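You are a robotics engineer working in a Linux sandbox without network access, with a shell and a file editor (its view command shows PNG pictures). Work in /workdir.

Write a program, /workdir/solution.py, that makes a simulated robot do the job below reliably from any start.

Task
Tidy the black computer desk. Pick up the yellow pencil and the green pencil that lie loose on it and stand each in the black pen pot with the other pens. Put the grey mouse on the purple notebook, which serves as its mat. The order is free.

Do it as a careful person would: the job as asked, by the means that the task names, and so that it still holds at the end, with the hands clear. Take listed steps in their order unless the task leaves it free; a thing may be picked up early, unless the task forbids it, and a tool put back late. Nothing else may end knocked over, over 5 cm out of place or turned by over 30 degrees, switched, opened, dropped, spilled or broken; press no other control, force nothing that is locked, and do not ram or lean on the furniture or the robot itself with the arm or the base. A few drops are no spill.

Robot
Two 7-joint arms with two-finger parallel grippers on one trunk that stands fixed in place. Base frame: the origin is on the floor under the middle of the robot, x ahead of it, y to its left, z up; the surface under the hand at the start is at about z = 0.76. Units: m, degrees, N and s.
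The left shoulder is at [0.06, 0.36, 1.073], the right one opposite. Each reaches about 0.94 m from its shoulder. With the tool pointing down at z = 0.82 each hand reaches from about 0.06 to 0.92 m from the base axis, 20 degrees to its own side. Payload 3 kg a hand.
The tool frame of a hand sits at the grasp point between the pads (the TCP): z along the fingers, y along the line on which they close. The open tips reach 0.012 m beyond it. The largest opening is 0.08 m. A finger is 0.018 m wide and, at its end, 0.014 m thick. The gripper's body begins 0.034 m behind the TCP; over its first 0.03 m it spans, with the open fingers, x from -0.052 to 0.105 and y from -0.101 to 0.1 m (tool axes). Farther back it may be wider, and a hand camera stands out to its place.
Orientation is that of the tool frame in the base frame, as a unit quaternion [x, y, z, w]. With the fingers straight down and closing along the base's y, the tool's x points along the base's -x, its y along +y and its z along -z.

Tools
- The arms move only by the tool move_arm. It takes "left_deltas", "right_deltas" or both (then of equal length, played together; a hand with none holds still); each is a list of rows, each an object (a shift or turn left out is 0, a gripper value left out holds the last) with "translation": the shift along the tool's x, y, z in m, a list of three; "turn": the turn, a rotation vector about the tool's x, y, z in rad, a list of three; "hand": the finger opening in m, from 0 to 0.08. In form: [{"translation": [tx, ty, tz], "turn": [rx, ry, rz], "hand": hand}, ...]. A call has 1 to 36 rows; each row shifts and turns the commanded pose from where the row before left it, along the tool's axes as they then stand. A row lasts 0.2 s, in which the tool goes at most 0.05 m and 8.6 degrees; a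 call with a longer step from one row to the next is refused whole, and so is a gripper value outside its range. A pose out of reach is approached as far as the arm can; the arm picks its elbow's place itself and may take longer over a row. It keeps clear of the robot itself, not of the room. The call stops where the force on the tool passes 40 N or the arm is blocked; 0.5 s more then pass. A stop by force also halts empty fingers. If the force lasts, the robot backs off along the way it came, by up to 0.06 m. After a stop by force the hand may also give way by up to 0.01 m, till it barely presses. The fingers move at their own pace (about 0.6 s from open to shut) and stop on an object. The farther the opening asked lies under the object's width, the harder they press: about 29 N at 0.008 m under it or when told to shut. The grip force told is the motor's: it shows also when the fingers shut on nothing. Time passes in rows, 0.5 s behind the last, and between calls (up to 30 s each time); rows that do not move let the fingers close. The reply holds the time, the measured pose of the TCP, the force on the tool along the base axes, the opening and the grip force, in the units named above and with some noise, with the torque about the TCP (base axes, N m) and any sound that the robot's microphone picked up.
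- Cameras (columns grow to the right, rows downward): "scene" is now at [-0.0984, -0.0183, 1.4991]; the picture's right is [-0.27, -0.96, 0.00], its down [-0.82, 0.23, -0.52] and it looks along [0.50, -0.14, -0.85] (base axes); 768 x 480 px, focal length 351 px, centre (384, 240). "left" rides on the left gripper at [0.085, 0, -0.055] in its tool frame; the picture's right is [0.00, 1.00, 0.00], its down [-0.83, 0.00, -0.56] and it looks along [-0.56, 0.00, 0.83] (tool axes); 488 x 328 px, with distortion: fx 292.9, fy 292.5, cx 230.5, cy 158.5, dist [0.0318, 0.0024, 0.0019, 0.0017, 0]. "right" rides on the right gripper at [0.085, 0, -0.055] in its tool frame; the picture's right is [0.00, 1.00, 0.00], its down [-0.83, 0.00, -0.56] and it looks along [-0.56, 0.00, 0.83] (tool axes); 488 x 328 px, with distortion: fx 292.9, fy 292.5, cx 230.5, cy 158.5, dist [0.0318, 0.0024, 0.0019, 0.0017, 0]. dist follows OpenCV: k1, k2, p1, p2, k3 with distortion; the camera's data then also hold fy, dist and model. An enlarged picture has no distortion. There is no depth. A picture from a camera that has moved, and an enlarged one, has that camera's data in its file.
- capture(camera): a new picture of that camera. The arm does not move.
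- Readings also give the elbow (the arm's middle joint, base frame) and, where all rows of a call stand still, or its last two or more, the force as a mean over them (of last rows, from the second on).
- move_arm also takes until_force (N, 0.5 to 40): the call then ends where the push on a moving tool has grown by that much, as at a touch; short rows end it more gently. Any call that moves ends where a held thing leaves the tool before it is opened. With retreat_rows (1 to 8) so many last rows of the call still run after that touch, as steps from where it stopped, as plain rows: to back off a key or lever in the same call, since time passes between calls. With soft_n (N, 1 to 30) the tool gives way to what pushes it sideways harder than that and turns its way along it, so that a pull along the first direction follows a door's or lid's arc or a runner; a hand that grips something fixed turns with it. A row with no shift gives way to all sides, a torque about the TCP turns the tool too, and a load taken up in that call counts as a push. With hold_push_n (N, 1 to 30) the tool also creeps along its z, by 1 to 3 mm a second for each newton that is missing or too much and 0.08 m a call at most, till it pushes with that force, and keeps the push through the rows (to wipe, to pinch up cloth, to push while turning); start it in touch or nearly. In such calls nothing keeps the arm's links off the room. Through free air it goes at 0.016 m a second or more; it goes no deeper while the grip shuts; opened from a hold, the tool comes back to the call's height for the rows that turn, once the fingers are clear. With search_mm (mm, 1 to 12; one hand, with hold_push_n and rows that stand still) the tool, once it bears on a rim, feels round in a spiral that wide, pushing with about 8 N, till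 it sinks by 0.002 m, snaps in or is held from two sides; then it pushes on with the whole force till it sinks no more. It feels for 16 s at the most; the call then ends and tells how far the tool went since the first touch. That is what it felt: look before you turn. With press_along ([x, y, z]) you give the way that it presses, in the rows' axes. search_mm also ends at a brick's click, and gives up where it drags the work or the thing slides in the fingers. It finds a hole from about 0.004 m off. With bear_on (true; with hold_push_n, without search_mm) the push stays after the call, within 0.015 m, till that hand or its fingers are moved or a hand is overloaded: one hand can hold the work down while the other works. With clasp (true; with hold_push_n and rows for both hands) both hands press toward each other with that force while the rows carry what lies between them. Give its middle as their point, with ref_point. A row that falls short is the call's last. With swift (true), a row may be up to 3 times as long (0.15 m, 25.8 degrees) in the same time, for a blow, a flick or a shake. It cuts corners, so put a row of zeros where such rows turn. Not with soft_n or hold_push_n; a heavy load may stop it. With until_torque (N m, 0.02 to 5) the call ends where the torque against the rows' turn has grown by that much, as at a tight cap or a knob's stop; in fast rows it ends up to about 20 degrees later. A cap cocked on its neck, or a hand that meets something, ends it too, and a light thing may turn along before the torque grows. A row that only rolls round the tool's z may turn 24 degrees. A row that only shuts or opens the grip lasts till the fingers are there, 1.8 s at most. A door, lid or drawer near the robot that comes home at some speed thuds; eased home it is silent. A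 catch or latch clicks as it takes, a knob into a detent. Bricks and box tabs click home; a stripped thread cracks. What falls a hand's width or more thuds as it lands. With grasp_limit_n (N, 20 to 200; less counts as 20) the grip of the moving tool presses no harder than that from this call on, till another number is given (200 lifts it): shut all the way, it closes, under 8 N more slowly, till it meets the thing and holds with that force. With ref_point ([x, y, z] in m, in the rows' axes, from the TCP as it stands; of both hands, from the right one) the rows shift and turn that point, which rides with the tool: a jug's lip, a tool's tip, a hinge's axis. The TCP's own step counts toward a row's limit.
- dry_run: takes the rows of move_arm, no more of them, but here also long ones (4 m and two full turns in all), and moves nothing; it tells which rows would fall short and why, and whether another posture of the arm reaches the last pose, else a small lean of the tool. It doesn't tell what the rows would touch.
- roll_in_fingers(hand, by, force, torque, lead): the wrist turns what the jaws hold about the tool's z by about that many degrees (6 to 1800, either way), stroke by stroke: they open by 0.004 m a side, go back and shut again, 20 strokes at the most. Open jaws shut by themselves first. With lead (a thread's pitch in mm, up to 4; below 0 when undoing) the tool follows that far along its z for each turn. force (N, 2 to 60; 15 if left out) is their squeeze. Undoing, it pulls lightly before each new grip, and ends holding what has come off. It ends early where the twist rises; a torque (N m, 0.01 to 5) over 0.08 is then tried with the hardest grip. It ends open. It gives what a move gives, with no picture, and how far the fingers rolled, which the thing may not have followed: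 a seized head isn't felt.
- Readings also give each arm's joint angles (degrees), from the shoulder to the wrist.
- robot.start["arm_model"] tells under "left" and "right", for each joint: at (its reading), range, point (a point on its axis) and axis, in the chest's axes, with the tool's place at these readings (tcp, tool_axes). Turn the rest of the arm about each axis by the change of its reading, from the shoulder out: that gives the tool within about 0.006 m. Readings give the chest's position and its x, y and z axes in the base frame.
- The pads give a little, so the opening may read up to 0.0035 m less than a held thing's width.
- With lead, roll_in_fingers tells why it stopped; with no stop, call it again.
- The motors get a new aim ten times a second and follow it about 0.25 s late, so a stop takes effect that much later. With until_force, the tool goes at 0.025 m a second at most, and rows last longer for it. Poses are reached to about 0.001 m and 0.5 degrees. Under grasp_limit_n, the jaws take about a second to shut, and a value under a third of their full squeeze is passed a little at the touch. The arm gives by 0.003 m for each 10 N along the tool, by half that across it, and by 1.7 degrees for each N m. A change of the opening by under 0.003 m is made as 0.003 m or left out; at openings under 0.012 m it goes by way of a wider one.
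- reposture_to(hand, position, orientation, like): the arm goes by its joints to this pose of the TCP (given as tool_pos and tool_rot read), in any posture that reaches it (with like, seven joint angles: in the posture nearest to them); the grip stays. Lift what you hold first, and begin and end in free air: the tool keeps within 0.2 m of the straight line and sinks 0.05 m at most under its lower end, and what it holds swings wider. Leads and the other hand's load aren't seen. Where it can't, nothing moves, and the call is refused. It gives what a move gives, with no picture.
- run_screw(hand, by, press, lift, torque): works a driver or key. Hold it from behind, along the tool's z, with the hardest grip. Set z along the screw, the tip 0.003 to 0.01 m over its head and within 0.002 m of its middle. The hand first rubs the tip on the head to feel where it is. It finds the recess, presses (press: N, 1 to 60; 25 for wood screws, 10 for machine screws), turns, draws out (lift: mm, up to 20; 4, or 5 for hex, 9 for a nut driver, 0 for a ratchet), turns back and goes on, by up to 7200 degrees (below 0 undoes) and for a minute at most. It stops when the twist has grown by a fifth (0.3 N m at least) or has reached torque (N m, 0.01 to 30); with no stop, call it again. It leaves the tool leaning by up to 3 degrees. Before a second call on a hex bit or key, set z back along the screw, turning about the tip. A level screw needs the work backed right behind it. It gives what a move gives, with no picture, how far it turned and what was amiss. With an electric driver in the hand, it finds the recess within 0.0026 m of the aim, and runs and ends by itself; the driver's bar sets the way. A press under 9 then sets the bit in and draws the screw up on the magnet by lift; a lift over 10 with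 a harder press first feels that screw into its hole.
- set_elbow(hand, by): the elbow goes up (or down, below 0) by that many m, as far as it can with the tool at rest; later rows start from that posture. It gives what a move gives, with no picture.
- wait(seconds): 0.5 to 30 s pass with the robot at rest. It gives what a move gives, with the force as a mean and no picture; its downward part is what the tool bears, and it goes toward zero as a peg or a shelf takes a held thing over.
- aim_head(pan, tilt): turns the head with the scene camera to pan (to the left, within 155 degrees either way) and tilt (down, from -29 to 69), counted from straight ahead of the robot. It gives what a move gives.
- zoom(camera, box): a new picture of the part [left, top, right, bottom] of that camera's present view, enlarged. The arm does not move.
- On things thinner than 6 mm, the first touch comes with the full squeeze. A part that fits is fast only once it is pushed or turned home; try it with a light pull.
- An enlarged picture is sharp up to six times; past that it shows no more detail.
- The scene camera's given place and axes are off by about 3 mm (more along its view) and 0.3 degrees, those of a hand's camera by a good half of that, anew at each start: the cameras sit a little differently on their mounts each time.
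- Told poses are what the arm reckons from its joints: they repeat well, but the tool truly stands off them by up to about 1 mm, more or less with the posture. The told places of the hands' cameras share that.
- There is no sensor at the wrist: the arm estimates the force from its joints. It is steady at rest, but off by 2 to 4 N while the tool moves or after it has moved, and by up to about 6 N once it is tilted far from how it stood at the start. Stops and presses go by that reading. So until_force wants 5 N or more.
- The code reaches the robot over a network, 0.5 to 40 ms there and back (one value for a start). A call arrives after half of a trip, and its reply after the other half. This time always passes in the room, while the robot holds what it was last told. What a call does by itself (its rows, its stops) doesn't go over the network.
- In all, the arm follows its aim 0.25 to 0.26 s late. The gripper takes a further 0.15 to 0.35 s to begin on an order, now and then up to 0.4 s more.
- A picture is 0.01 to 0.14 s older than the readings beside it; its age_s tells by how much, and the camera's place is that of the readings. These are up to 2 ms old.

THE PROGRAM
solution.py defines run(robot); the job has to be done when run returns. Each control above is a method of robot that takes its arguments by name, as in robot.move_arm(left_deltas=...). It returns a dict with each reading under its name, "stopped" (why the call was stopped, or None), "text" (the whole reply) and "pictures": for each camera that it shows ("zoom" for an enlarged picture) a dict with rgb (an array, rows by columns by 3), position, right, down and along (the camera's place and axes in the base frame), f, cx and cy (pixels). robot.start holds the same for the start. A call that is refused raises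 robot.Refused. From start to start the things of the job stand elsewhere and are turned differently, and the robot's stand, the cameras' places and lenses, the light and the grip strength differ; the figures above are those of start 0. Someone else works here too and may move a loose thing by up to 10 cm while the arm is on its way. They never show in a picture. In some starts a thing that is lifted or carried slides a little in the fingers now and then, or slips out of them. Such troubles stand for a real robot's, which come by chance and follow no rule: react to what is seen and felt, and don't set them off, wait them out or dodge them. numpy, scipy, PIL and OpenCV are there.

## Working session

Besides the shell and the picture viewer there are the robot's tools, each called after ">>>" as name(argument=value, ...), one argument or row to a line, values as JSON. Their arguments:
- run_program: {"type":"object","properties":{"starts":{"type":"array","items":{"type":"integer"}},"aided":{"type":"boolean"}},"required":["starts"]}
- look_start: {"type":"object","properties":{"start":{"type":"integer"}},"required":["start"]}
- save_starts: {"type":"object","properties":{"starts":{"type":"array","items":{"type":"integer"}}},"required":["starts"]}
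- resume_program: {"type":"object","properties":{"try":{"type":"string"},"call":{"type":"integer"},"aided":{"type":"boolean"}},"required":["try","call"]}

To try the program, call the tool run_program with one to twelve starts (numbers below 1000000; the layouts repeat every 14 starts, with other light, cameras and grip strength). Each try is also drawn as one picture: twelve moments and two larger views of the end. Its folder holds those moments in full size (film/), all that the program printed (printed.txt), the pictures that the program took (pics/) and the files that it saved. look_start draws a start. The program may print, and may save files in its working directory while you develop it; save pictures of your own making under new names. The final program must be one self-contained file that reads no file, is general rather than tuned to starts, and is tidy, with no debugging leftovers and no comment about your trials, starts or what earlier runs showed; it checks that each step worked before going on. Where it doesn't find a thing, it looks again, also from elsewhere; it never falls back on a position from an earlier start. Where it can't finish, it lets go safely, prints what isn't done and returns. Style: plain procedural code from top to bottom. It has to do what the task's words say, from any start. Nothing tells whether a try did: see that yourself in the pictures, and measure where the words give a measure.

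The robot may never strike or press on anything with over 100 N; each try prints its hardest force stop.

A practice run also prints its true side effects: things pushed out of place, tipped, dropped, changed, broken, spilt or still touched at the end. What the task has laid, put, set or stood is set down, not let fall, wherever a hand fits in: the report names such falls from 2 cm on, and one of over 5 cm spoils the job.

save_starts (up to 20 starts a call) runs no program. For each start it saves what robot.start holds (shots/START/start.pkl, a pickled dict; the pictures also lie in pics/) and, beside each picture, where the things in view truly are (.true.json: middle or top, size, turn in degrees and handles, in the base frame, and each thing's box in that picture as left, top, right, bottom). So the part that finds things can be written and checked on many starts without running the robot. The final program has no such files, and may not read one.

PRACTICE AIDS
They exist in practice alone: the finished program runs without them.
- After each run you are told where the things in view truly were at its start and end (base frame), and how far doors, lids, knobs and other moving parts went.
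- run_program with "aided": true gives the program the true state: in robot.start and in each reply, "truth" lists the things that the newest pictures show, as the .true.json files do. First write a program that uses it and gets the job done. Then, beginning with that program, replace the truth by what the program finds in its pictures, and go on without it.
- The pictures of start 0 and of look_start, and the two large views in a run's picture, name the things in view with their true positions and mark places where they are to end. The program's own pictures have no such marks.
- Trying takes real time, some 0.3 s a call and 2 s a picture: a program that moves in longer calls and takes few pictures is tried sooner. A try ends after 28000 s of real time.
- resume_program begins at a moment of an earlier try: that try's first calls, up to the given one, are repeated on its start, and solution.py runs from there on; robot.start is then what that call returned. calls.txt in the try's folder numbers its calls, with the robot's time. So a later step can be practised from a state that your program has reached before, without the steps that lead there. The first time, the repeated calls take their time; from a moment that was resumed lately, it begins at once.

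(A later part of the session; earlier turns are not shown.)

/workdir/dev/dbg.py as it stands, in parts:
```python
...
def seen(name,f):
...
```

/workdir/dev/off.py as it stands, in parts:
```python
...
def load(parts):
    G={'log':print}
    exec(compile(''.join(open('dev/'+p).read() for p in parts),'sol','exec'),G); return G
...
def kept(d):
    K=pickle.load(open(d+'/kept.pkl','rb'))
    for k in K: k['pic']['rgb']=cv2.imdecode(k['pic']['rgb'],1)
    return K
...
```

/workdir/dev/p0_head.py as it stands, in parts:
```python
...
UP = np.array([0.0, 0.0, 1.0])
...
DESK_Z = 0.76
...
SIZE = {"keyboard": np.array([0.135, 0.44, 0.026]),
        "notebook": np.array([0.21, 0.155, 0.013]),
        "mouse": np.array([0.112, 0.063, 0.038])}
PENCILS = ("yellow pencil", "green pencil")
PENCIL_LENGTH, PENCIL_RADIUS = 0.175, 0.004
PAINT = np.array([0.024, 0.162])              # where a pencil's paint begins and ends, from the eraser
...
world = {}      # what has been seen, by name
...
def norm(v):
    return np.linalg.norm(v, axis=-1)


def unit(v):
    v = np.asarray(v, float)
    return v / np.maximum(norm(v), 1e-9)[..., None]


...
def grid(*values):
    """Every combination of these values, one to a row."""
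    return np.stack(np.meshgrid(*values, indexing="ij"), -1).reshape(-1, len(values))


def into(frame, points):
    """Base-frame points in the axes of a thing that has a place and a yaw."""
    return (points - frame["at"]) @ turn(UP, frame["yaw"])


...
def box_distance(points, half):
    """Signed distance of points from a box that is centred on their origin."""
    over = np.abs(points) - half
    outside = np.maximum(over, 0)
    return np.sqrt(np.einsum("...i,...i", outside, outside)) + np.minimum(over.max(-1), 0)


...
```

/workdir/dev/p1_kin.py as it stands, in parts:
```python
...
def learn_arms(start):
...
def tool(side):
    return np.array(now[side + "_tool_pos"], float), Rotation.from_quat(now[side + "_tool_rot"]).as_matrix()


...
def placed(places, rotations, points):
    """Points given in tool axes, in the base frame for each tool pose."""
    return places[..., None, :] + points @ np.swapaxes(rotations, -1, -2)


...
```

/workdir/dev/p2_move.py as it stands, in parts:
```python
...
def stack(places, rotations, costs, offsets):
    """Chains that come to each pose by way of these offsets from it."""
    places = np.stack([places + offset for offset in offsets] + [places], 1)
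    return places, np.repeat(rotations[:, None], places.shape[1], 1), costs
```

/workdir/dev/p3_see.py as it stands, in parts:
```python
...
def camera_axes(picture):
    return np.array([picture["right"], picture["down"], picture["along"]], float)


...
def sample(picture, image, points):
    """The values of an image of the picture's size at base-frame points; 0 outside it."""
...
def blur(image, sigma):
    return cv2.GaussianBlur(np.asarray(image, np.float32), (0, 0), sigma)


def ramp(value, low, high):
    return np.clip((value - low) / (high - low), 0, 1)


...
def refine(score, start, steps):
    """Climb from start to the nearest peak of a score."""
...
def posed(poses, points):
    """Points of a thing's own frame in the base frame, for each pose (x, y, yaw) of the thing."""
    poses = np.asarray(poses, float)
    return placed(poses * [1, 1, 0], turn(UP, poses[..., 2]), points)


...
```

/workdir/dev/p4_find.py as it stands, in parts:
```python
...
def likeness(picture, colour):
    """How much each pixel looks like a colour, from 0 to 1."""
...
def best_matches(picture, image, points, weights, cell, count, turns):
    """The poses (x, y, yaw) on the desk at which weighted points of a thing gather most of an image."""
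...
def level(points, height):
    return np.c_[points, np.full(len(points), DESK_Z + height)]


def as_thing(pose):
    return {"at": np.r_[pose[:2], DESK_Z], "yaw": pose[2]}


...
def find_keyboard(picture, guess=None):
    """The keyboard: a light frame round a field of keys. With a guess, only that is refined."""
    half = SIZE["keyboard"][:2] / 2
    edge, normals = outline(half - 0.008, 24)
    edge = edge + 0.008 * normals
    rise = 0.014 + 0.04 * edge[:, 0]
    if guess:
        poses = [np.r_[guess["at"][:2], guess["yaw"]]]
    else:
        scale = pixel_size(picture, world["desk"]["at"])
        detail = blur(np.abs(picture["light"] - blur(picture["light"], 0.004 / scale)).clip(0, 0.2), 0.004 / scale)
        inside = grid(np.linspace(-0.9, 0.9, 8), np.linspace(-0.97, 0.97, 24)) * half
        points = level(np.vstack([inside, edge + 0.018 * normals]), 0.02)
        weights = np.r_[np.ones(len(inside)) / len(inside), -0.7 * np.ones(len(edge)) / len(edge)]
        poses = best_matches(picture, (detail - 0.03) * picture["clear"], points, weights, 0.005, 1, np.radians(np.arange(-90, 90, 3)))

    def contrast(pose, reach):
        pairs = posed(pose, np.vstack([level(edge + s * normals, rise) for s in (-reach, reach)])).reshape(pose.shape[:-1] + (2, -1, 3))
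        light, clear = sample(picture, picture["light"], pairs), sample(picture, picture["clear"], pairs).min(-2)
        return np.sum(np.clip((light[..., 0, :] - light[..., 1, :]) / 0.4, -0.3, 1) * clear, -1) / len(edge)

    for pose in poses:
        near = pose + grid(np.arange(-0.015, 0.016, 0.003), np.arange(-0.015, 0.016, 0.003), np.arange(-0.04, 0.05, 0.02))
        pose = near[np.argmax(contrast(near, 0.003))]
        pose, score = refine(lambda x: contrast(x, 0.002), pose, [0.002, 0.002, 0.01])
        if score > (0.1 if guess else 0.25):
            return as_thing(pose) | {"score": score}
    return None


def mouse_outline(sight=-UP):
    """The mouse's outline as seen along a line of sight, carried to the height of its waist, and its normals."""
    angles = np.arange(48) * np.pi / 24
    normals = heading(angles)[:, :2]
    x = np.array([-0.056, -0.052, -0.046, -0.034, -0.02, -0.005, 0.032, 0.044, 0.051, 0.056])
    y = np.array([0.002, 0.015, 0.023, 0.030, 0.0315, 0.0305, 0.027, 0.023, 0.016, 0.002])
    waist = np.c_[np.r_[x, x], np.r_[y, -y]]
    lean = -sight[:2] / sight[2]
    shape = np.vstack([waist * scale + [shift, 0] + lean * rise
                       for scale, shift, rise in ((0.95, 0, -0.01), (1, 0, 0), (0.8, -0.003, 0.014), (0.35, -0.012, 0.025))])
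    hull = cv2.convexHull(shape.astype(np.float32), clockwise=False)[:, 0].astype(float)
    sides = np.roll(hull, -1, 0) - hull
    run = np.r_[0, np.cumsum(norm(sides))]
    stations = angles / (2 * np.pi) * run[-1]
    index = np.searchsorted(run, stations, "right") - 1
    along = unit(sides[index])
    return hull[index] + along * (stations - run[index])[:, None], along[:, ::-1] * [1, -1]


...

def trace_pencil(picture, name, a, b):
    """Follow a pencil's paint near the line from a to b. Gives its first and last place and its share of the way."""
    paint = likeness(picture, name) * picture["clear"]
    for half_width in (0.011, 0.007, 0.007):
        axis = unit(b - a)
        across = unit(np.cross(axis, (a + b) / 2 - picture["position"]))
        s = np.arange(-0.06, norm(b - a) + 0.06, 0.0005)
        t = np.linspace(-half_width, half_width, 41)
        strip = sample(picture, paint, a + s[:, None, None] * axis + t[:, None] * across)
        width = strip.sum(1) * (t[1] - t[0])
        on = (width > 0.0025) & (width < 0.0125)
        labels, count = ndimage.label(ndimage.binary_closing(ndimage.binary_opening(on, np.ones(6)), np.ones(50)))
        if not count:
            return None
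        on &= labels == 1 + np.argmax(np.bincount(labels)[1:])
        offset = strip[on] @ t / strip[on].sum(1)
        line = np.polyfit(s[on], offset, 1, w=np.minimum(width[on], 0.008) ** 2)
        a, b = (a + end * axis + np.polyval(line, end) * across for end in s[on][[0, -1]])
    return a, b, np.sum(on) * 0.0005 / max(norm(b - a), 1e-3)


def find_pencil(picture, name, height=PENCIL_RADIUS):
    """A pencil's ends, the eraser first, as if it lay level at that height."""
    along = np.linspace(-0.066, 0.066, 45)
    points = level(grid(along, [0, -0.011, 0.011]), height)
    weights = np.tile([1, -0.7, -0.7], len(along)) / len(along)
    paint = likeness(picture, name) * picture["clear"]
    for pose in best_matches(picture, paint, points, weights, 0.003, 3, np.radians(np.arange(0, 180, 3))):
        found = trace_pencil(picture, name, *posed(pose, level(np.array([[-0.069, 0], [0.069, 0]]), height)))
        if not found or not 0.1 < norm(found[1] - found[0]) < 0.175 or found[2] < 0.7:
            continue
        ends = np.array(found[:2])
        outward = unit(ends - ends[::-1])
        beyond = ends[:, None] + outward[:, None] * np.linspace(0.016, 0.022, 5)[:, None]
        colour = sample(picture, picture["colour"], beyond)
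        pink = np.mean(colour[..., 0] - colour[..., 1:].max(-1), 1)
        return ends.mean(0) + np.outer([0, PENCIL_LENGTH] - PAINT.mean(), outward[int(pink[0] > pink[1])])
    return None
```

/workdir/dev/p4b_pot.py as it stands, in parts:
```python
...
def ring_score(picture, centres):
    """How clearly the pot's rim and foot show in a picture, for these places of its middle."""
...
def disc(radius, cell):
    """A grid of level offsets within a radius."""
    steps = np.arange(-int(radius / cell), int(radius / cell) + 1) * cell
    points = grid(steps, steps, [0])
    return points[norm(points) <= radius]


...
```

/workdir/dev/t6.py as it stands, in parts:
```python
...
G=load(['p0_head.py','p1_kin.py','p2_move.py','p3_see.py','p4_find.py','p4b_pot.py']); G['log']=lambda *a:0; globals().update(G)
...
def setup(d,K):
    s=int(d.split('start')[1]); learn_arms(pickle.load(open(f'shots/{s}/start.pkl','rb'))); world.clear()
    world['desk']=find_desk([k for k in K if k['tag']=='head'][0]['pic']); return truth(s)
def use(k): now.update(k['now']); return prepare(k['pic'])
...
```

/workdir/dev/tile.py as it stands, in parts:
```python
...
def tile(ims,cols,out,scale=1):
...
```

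View /workdir/v/mice.png

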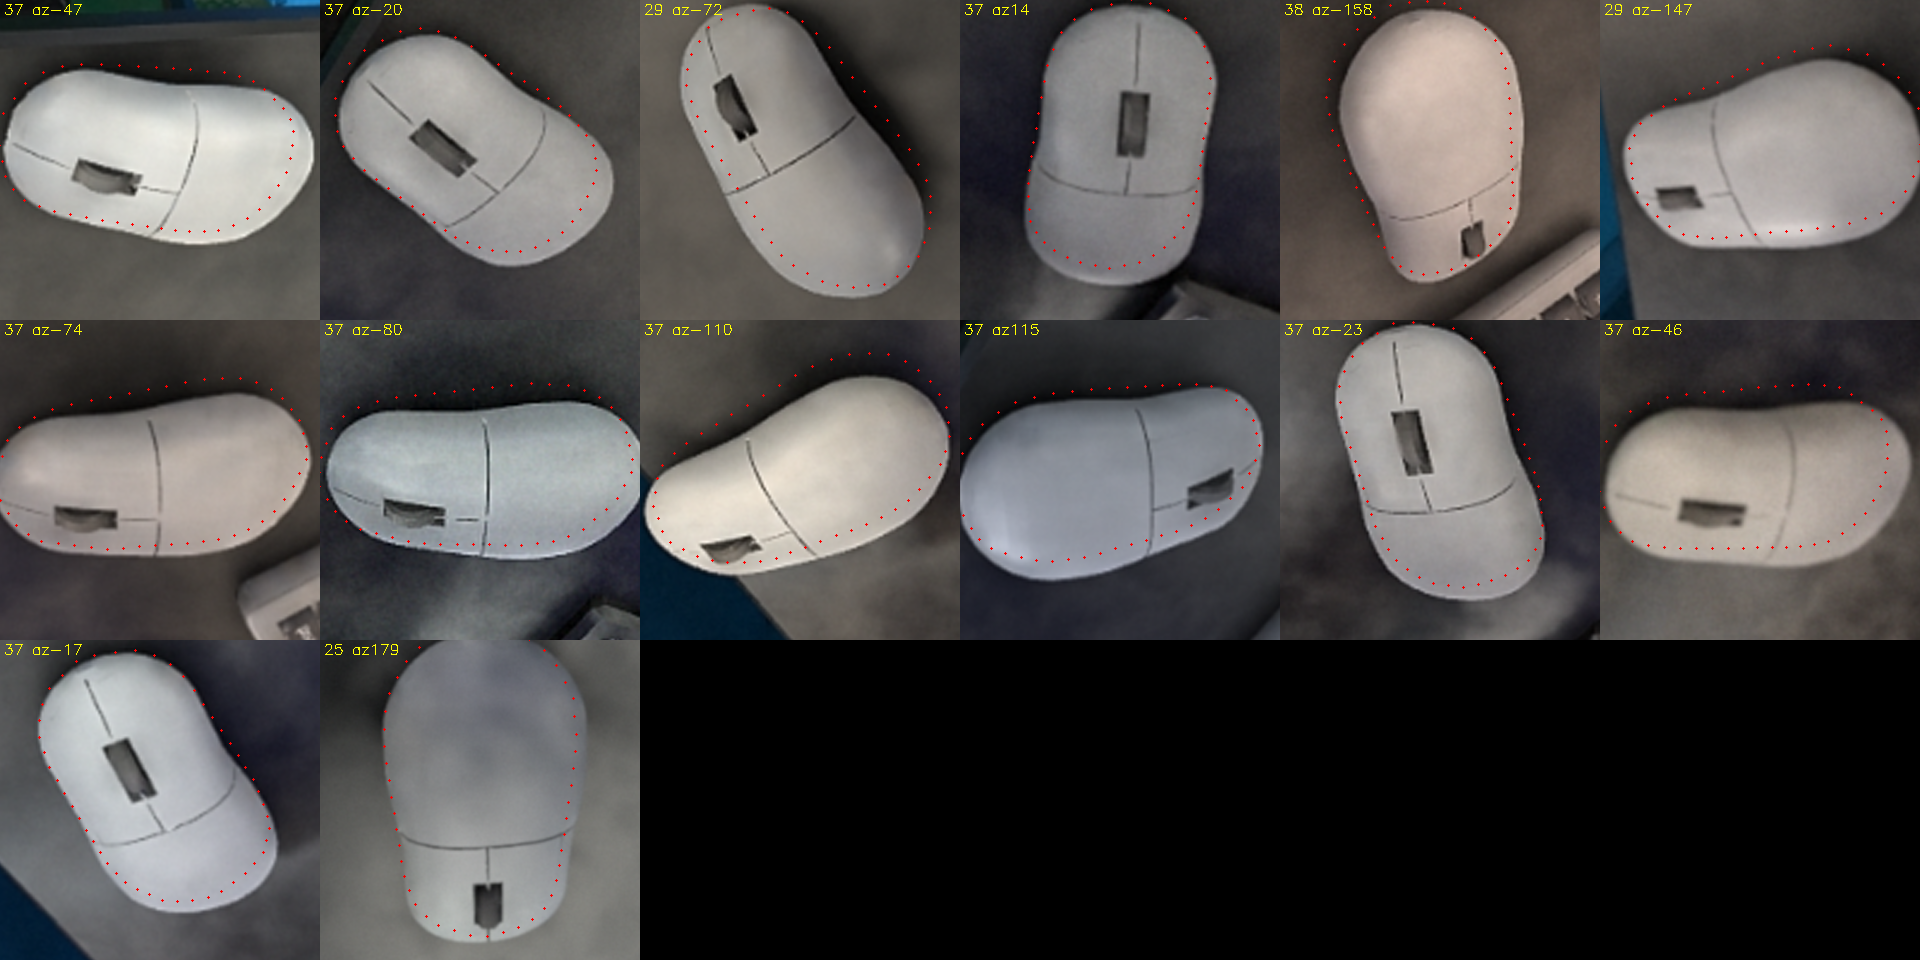

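```bash
cd /workdir; python3 - <<'E'
s=open('/workdir/dev/p4_find.py').read()
a=s.index('def mouse_outline'); b=s.index('def trace_pencil')
s=s[:a]+'''def mouse_shell():
    """Points on the mouse in its own frame (x to its front), ring by ring."""
    x = np.array([-0.056, -0.052, -0.046, -0.034, -0.02, -0.005, 0.032, 0.044, 0.051, 0.056])
    y = np.array([0.002, 0.015, 0.023, 0.030, 0.0315, 0.0305, 0.027, 0.023, 0.016, 0.002])
    x, y = np.r_[x, x], np.r_[y, -y]
    return np.vstack([np.c_[long * x + shift, wide * y, z - fall * x] for long, wide, shift, z, fall in MOUSE_RINGS])


def mouse_outline(eye):
    """The mouse's outline as seen from a place in its own frame, carried to the height of its waist, and its normals."""
    sight = mouse_shell() - eye
    shape = (eye + sight * (0.018 - eye[2]) / sight[:, 2:])[:, :2]
    hull = cv2.convexHull(shape.astype(np.float32), clockwise=False)[:, 0].astype(float)
    sides = np.roll(hull, -1, 0) - hull
    run = np.r_[0, np.cumsum(norm(sides))]
    stations = np.arange(64) / 64 * run[-1]
    index = np.searchsorted(run, stations, "right") - 1
    along = unit(sides[index])
    return hull[index] + along * (stations - run[index])[:, None], along[:, ::-1] * [1, -1]


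def find_mouse(picture, guess=None):
    """The mouse: a smooth grey oval with a dark wheel. With a guess, only that is refined."""
    grey = picture["light"] - 1.2 * ramp(picture["hsv"][1], 0.12, 0.3)

    def fit(pose, floor, reach):
        edge, normals = mouse_outline(into(as_thing(pose, floor), picture["position"]))
        pairs = posed(pose, level(np.vstack([edge - reach * normals, edge + reach * normals]), floor + 0.018)).reshape(2, -1, 3)
        light, clear = sample(picture, grey, pairs), sample(picture, picture["clear"], pairs).min(0)
        return np.mean(np.tanh((light[0] - light[1]) / 0.3) * clear)

    def looks(pose, floor):
        """Credit for a dark wheel, less what the shell lacks in evenness."""
        shell = posed(pose, level(grid(np.linspace(-0.04, 0, 9), np.linspace(-0.014, 0.014, 7)), floor + 0.034))
        wheel = posed(pose, level(grid(np.linspace(0.022, 0.036, 5), [-0.002, 0, 0.002]), floor + 0.03))
        shell = sample(picture, grey, shell)
        dark = np.median(shell) - np.percentile(sample(picture, picture["light"], wheel), 20)
        return 0.3 * np.clip(dark, 0, 0.6) - 2 * max(np.std(shell) - 0.12, 0)

    if guess:
        starts = [np.r_[guess["at"][:2], guess["yaw"]]]
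    else:
        edge, normals = mouse_outline(UP)
        points = level(np.vstack([edge * 0.8, edge * 0.5, edge + 0.008 * normals, edge + 0.014 * normals]), 0.022)
        relative = np.clip(grey - np.median(picture["light"]), -0.2, 0.9) * picture["clear"]
        matches = best_matches(picture, relative, points, np.repeat([1, -1], 2 * len(edge)), 0.004, 4, np.radians(np.arange(0, 180, 10)))
        starts = [match + [0, 0, flip] for match in matches for flip in (0, np.pi)]
    best = {"score": 0.5 if guess else 0.66}
    for pose in starts:
        for reach in (0.006, 0.002):
            floor = floor_at(as_thing(pose)["at"])
            pose, score = refine(lambda x: fit(x, floor, reach), pose, [reach, reach, 25 * reach])
        score += looks(pose, floor)
        if score > best["score"]:
            best = as_thing(pose, floor) | {"score": score}
    return best if "at" in best else None


'''+s[b:]
s=s.replace('''def as_thing(pose):
    return {"at": np.r_[pose[:2], DESK_Z], "yaw": pose[2]}
''','''def as_thing(pose, floor=0.0):
    return {"at": np.r_[pose[:2], DESK_Z + floor], "yaw": pose[2]}


def floor_at(place):
    """How high above the desk a thing at this place lies."""
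    for name, top in (("notebook", SIZE["notebook"][2]), ("keyboard", 0.022)):
        if name in world and box_distance(into(world[name], place)[:2], SIZE[name][:2] / 2) < 0:
            return top
    return 0.0
''')
open('/workdir/dev/p4_find.py','w').write(s)
s=open('/workdir/dev/p0_head.py').read()
s=s.replace('''PENCILS = (''','''# The mouse as a stack of rings: share of its length, share of its width, shift to its front, height, fall to its front.
MOUSE_RINGS = ((0.85, 0.8, 0.0, 0.002, 0.0), (1.0, 1.0, 0.0, 0.017, 0.0), (0.85, 0.8, -0.002, 0.028, 0.05), (0.45, 0.4, -0.01, 0.036, 0.05))
PENCILS = (''')
open('/workdir/dev/p0_head.py','w').write(s)
E
cat > dev/t13.py <<'E'
from t6 import *
V=pickle.load(open('v/mice.pkl','rb')); world.clear()
for p,_ in V: p['grey']=blur(p['light'],0.7)
def fit(p,pose,reach):
    edge,n=mouse_outline(into(as_thing(pose),p['position'])); l=sample(p,p['grey'],posed(pose,level(np.vstack([edge-reach*n,edge+reach*n]),0.018)).reshape(2,-1,3))
    return np.mean(np.tanh((l[0]-l[1])/0.5))
x=np.array(MOUSE_RINGS); st=np.tile([0.06,0.06,0.003,0.003,0.04],(4,1)); poses=[q.copy() for _,q in V]
def S(x,reach): G['MOUSE_RINGS']=x; return np.mean([fit(p,q,reach) for (p,_),q in zip(V,poses)])
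for it,(reach,sc) in enumerate([(0.004,1),(0.003,1),(0.002,.5),(0.002,.5),(0.0015,.3),(0.0015,.3),(0.0015,.2)]):
    b=S(x,reach)
    for rep in range(2):
      for i in np.ndindex(x.shape):
        for sg in(1,-1):
            y=x.copy(); y[i]+=sg*sc*st[i]
            if y[0,3]<0 or y[3,3]>0.038: continue
            v=S(y,reach)
            if v>b+1e-4: x,b=y,v
    G['MOUSE_RINGS']=x
    if it>=2: poses=[refine(lambda z:fit(p,z,reach)-3000*np.sum((z-q)[:2]**2),z0,[.001,.001,.01])[0] for (p,q),z0 in zip(V,poses)]
    print(round(b,3))
print(x.round(4).tolist()); print(np.array([(z-q)*[1000,1000,57] for (p,q),z in zip(V,poses)]).round().astype(int).tolist())
E
time python3 dev/t13.py
```

```text
0.867
0.822
0.709
0.824
0.767
0.77
0.77
[[0.958, 0.752, 0.0, 0.002, 0.052], [1.03, 1.0, 0.0, 0.0155, 0.06], [0.82, 0.86, 0.001, 0.028, 0.07], [0.45, 0.4, -0.01, 0.036, 0.05]]
[[-1, 0, -1], [-2, -1, 0], [0, 0, 0], [0, 1, 0], [-1, 0, -1], [0, 1, -1], [0, 3, 0], [1, 1, 0], [1, 0, 0], [0, 0, -1], [0, 0, -1], [2, 0, -1], [2, -1, -1], [1, -2, 0], [-1, 0, -1], [-2, 2, 0], [-1, -2, -1], [0, -3, -1], [-1, -1, -1], [0, 1, 3], [2, -2, 0], [-1, 0, 1], [1, -1, 0], [3, 0, 0], [1, 0, 0], [0, 1, 1], [2, -1, 0], [3, -1, 0], [2, -2, 0], [0, -2, 1], [1, -1, 0], [1, 0, 0]]
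real	0m7.572s
user	0m7.588s
sys	0m0.170s
```

```bash
cd /workdir; python3 - <<'E'
s=open('/workdir/dev/p0_head.py').read()
import re
s=re.sub(r'MOUSE_RINGS = .*\n','''MOUSE_RINGS = ((0.95, 0.75, 0.0, 0.002, 0.03), (1.02, 1.0, 0.0, 0.0155, 0.06),
               (0.82, 0.86, 0.001, 0.028, 0.07), (0.45, 0.4, -0.01, 0.036, 0.05))
''',s)
open('/workdir/dev/p0_head.py','w').write(s)
s=open('/workdir/dev/p4_find.py').read()
s+='''def track_pencil(picture, name, near):
    """A pencil's ends from a close view of one of them, or None if it no longer lies where it was seen."""
    ends = world[name]["ends"]
    top = 0.7 * PENCIL_RADIUS * UP
    paint = (ends[0] + np.outer(PAINT, unit(ends[1] - ends[0])) + top)[[near, 1 - near]]
    found = trace_pencil(picture, name, *paint)
    if not found or norm(found[1] - found[0]) < 0.04 or norm(found[0] - paint[0]) > 0.012:
        return None
    along = unit(found[1] - found[0]) * (-1 if near else 1)
    if along @ unit(ends[1] - ends[0]) < 0.99:
        return None
    return found[0] - top + np.outer([0, PENCIL_LENGTH] - PAINT[near], along)


def held_pencil(picture, load):
    """The near and far end of a held pencil in tool axes, from where its long edges meet in the hand's own picture."""
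    place, rotation = tool(load["side"])
    axes = camera_axes(picture)
    rows, columns = np.linspace(-0.33, 0.33, 56)[:, None], np.linspace(-0.11, 0.11, 133)
    middle = -0.17

    def sights(u, v):
        return picture["position"] + 0.1 * np.stack(np.broadcast_arrays(u, v, 1.0), -1) @ axes

    def fan(x):
        return sights(columns * (1 - x[0] * rows) + x[1] * rows, rows + middle)

    paint = likeness(picture, load["name"])
    change = norm(cv2.Sobel(np.sqrt(picture["colour"]), cv2.CV_32F, 1, 0, ksize=1))
    change *= cv2.dilate(blur(paint, 1), np.ones((1, 5)))

    def sharpness(x):
        strip = sample(picture, change, fan(x))
        return np.sum(np.mean(strip / (strip.mean(1, keepdims=True) + 0.03), 0) ** 2)

    tries = grid(np.arange(-1.6, 0.9, 0.06), [-0.015, 0, 0.015])
    (taper, slope), _ = refine(sharpness, max(tries, key=sharpness), [0.04, 0.005])
    along = -unit(np.array([slope, 1 + taper * middle, taper]) @ axes @ rotation)
    eye = (picture["position"] - place) @ rotation
    steps = np.arange(-0.02, 0.08, 0.0005)
    facing = unit(np.cross(along, np.cross(eye - load["grip"], along)))
    line = load["grip"] + 0.003 * facing + steps[:, None] * along
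    on = np.median(sample(picture, paint, placed(place, rotation, line[:, None] + grid([0], [-0.0015, 0, 0.0015], [0]))), 1) > 0.4
    on = ndimage.binary_closing(ndimage.binary_opening(on, np.ones(4)), np.ones(16))
    if on.sum() < 50:
        return None
    bare = (PAINT[0], PENCIL_LENGTH - PAINT[1])[load["near"]]
    return load["grip"] + np.outer(steps[on][0] - bare + np.array([0, PENCIL_LENGTH]), along)


'''
s=s.replace("def find_pencil(picture, name, height=PENCIL_RADIUS):","def find_pencil(picture, name, height=1.7 * PENCIL_RADIUS):")
s=s.replace('''        return ends.mean(0) + np.outer([0, PENCIL_LENGTH]''','''        return ends.mean(0) - 0.7 * PENCIL_RADIUS * UP + np.outer([0, PENCIL_LENGTH]''')
s=s.replace('''        return np.sum(np.clip((light[..., 0, :] - light[..., 1, :]) / 0.4, -0.3, 1) * clear, -1) / len(edge)
''','''        drift = norm(pose[..., :2] - guess["at"][:2]) if guess else 0
        return np.sum(np.clip((light[..., 0, :] - light[..., 1, :]) / 0.4, -0.3, 1) * clear, -1) / len(edge) - 50 * drift ** 2
''')
s=s.replace("if score > (0.1 if guess else 0.25):","if score > (0.05 if guess else 0.5):")
open('/workdir/dev/p4_find.py','w').write(s)
E
cat > dev/t14.py <<'E'
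from t6 import *
for d in ['runs/012_start2','runs/012_start6','runs/011_start1']:
    K=kept(d); learn_arms(pickle.load(open('shots/%s/start.pkl'%d[-1],'rb'))); world['desk']=K[4]['world']['desk']; o=[]
    for i,k in enumerate(K):
        s=k['camera']
        if s=='scene' or not 0.004<k['now'][s+'_width']<0.01: continue
        p=use(k); P,R=tool(s); t=min([t for t in k['truth'] if t['name']=='pencil'],key=lambda t:norm(P-t['centre'])); c=(np.array(t['centre'])-P)@R
        tau=np.arcsin(min(norm(R[:2,2]),1)) if '012' in d else np.radians(30)
        grip=np.array([-0.009,0,0.012])+0.008*np.array([np.cos(tau),0,np.sin(tau)])-0.0035*np.array([-np.sin(tau),0,np.cos(tau)])
        t0=time.time(); e=held_pencil(p,{'side':s,'name':'green pencil' if s=='left' else 'yellow pencil','grip':grip,'near':0})
        o.append('%d:%s'%(i,None if e is None else ((e.mean(0)-c)*1000).round().astype(int)))
    print(d,' '.join(o),time.time()-t0)
print('pot in scene')
for d in D:
    K=kept(d); T=setup(d,K); c=np.r_[[t for t in T if t['name']=='pen pot'][0]['centre'][:2],DESK_Z]
    p=use([k for k in K if k['tag']=='potscene'][0]); cs=c+disc(0.1,0.002); sc=ring_score(p,cs); b=cs[sc.argmax()]
    print(d[-2:],((b-c)*1000).round()[:2],sc.max().round(2),sc[norm(cs-b)>0.015].max().round(2),end=' | ')
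E
time python3 dev/t14.py
```

```text
runs/012_start2 9:[-1  0  1] 10:[-1  0  1] 12:[-1  0  0] 13:[-2  0  1] 15:[-1  0 -1] 16:[-1  0  0] 18:[-2  0  3] 19:[-2  0  2] 24:[-1  1  1] 25:[-1  0  0] 27:[-1  1  1] 28:[0 0 1] 30:[-1  1  2] 31:[-1  0  1] 33:[0 1 1] 34:[0 1 1] 36:[-1  0  1] 37:[-2  0  2] 39:[-1  0  1] 40:[0 0 2] 42:[0 0 0] 43:[0 0 0] 45:[ 1  0 -1] 48:[0 0 0] 49:[0 0 0] 51:[ 4  1 -2] 52:[ 3  0 -3] 54:[1 0 0] 55:[ 2  0 -1] 57:[2 0 0] 58:[ 2  0 -1] 0.08723950386047363
runs/012_start6 6:[-1  0 -1] 7:[-2  0 -1] 9:[-1  0 -1] 10:[ 0  0 -1] 12:[-1  0 -1] 13:[-1  0 -1] 15:[ 0  0 -2] 16:[ 0  0 -3] 18:[-2 -1 -1] 19:[-1  0  0] 21:[-1 -1 -2] 22:[-1  0 -2] 24:[ 0  0 -1] 25:[-2  0  0] 30:[-1  0  0] 31:[-1  0  0] 33:[ 1  0 -3] 34:[ 0  1 -2] 36:[-1 -1  0] 37:[-1  0 -1] 39:[-1  0  0] 40:[0 0 0] 42:[ 0  0 -1] 43:[-2  0  1] 45:[ 1  0 -1] 46:[ 1  0 -1] 48:[ 0  0 -1] 49:[ 1  0 -1] 51:[ 3  0 -4] 52:[ 3  0 -3] 54:[ 2  0 -1] 55:[ 1  0 -2] 0.08301615715026855
runs/011_start1 10:[-2 -1  1] 11:[ 3 -1 -6] 24:[ 5  0 -3] 25:[-4  0  5] 0.08591699600219727
pot in scene
t0 [4. 0.] 1.33 1.03 | 12 [-2. -2.] 0.86 0.7 | t5 [-8.  6.] 1.26 0.58 | 15 [-4.  2.] 1.2 0.74 | 16 [-4.  4.] 1.03 0.87 | 17 [-6. -2.] 1.3 1.07 | 18 [-2.  0.] 1.19 0.96 | 20 [-8.  4.] 1.21 0.9 | 21 [ 2. -6.] 1.28 0.9 | 22 [-2. -4.] 1.22 1.02 | 23 [-6.  2.] 1.12 0.8 | 24 [10.  0.] 1.21 0.86 | 25 [-2.  0.] 1.07 0.77 | 
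real	0m16.464s
user	0m16.539s
sys	0m0.320s
```

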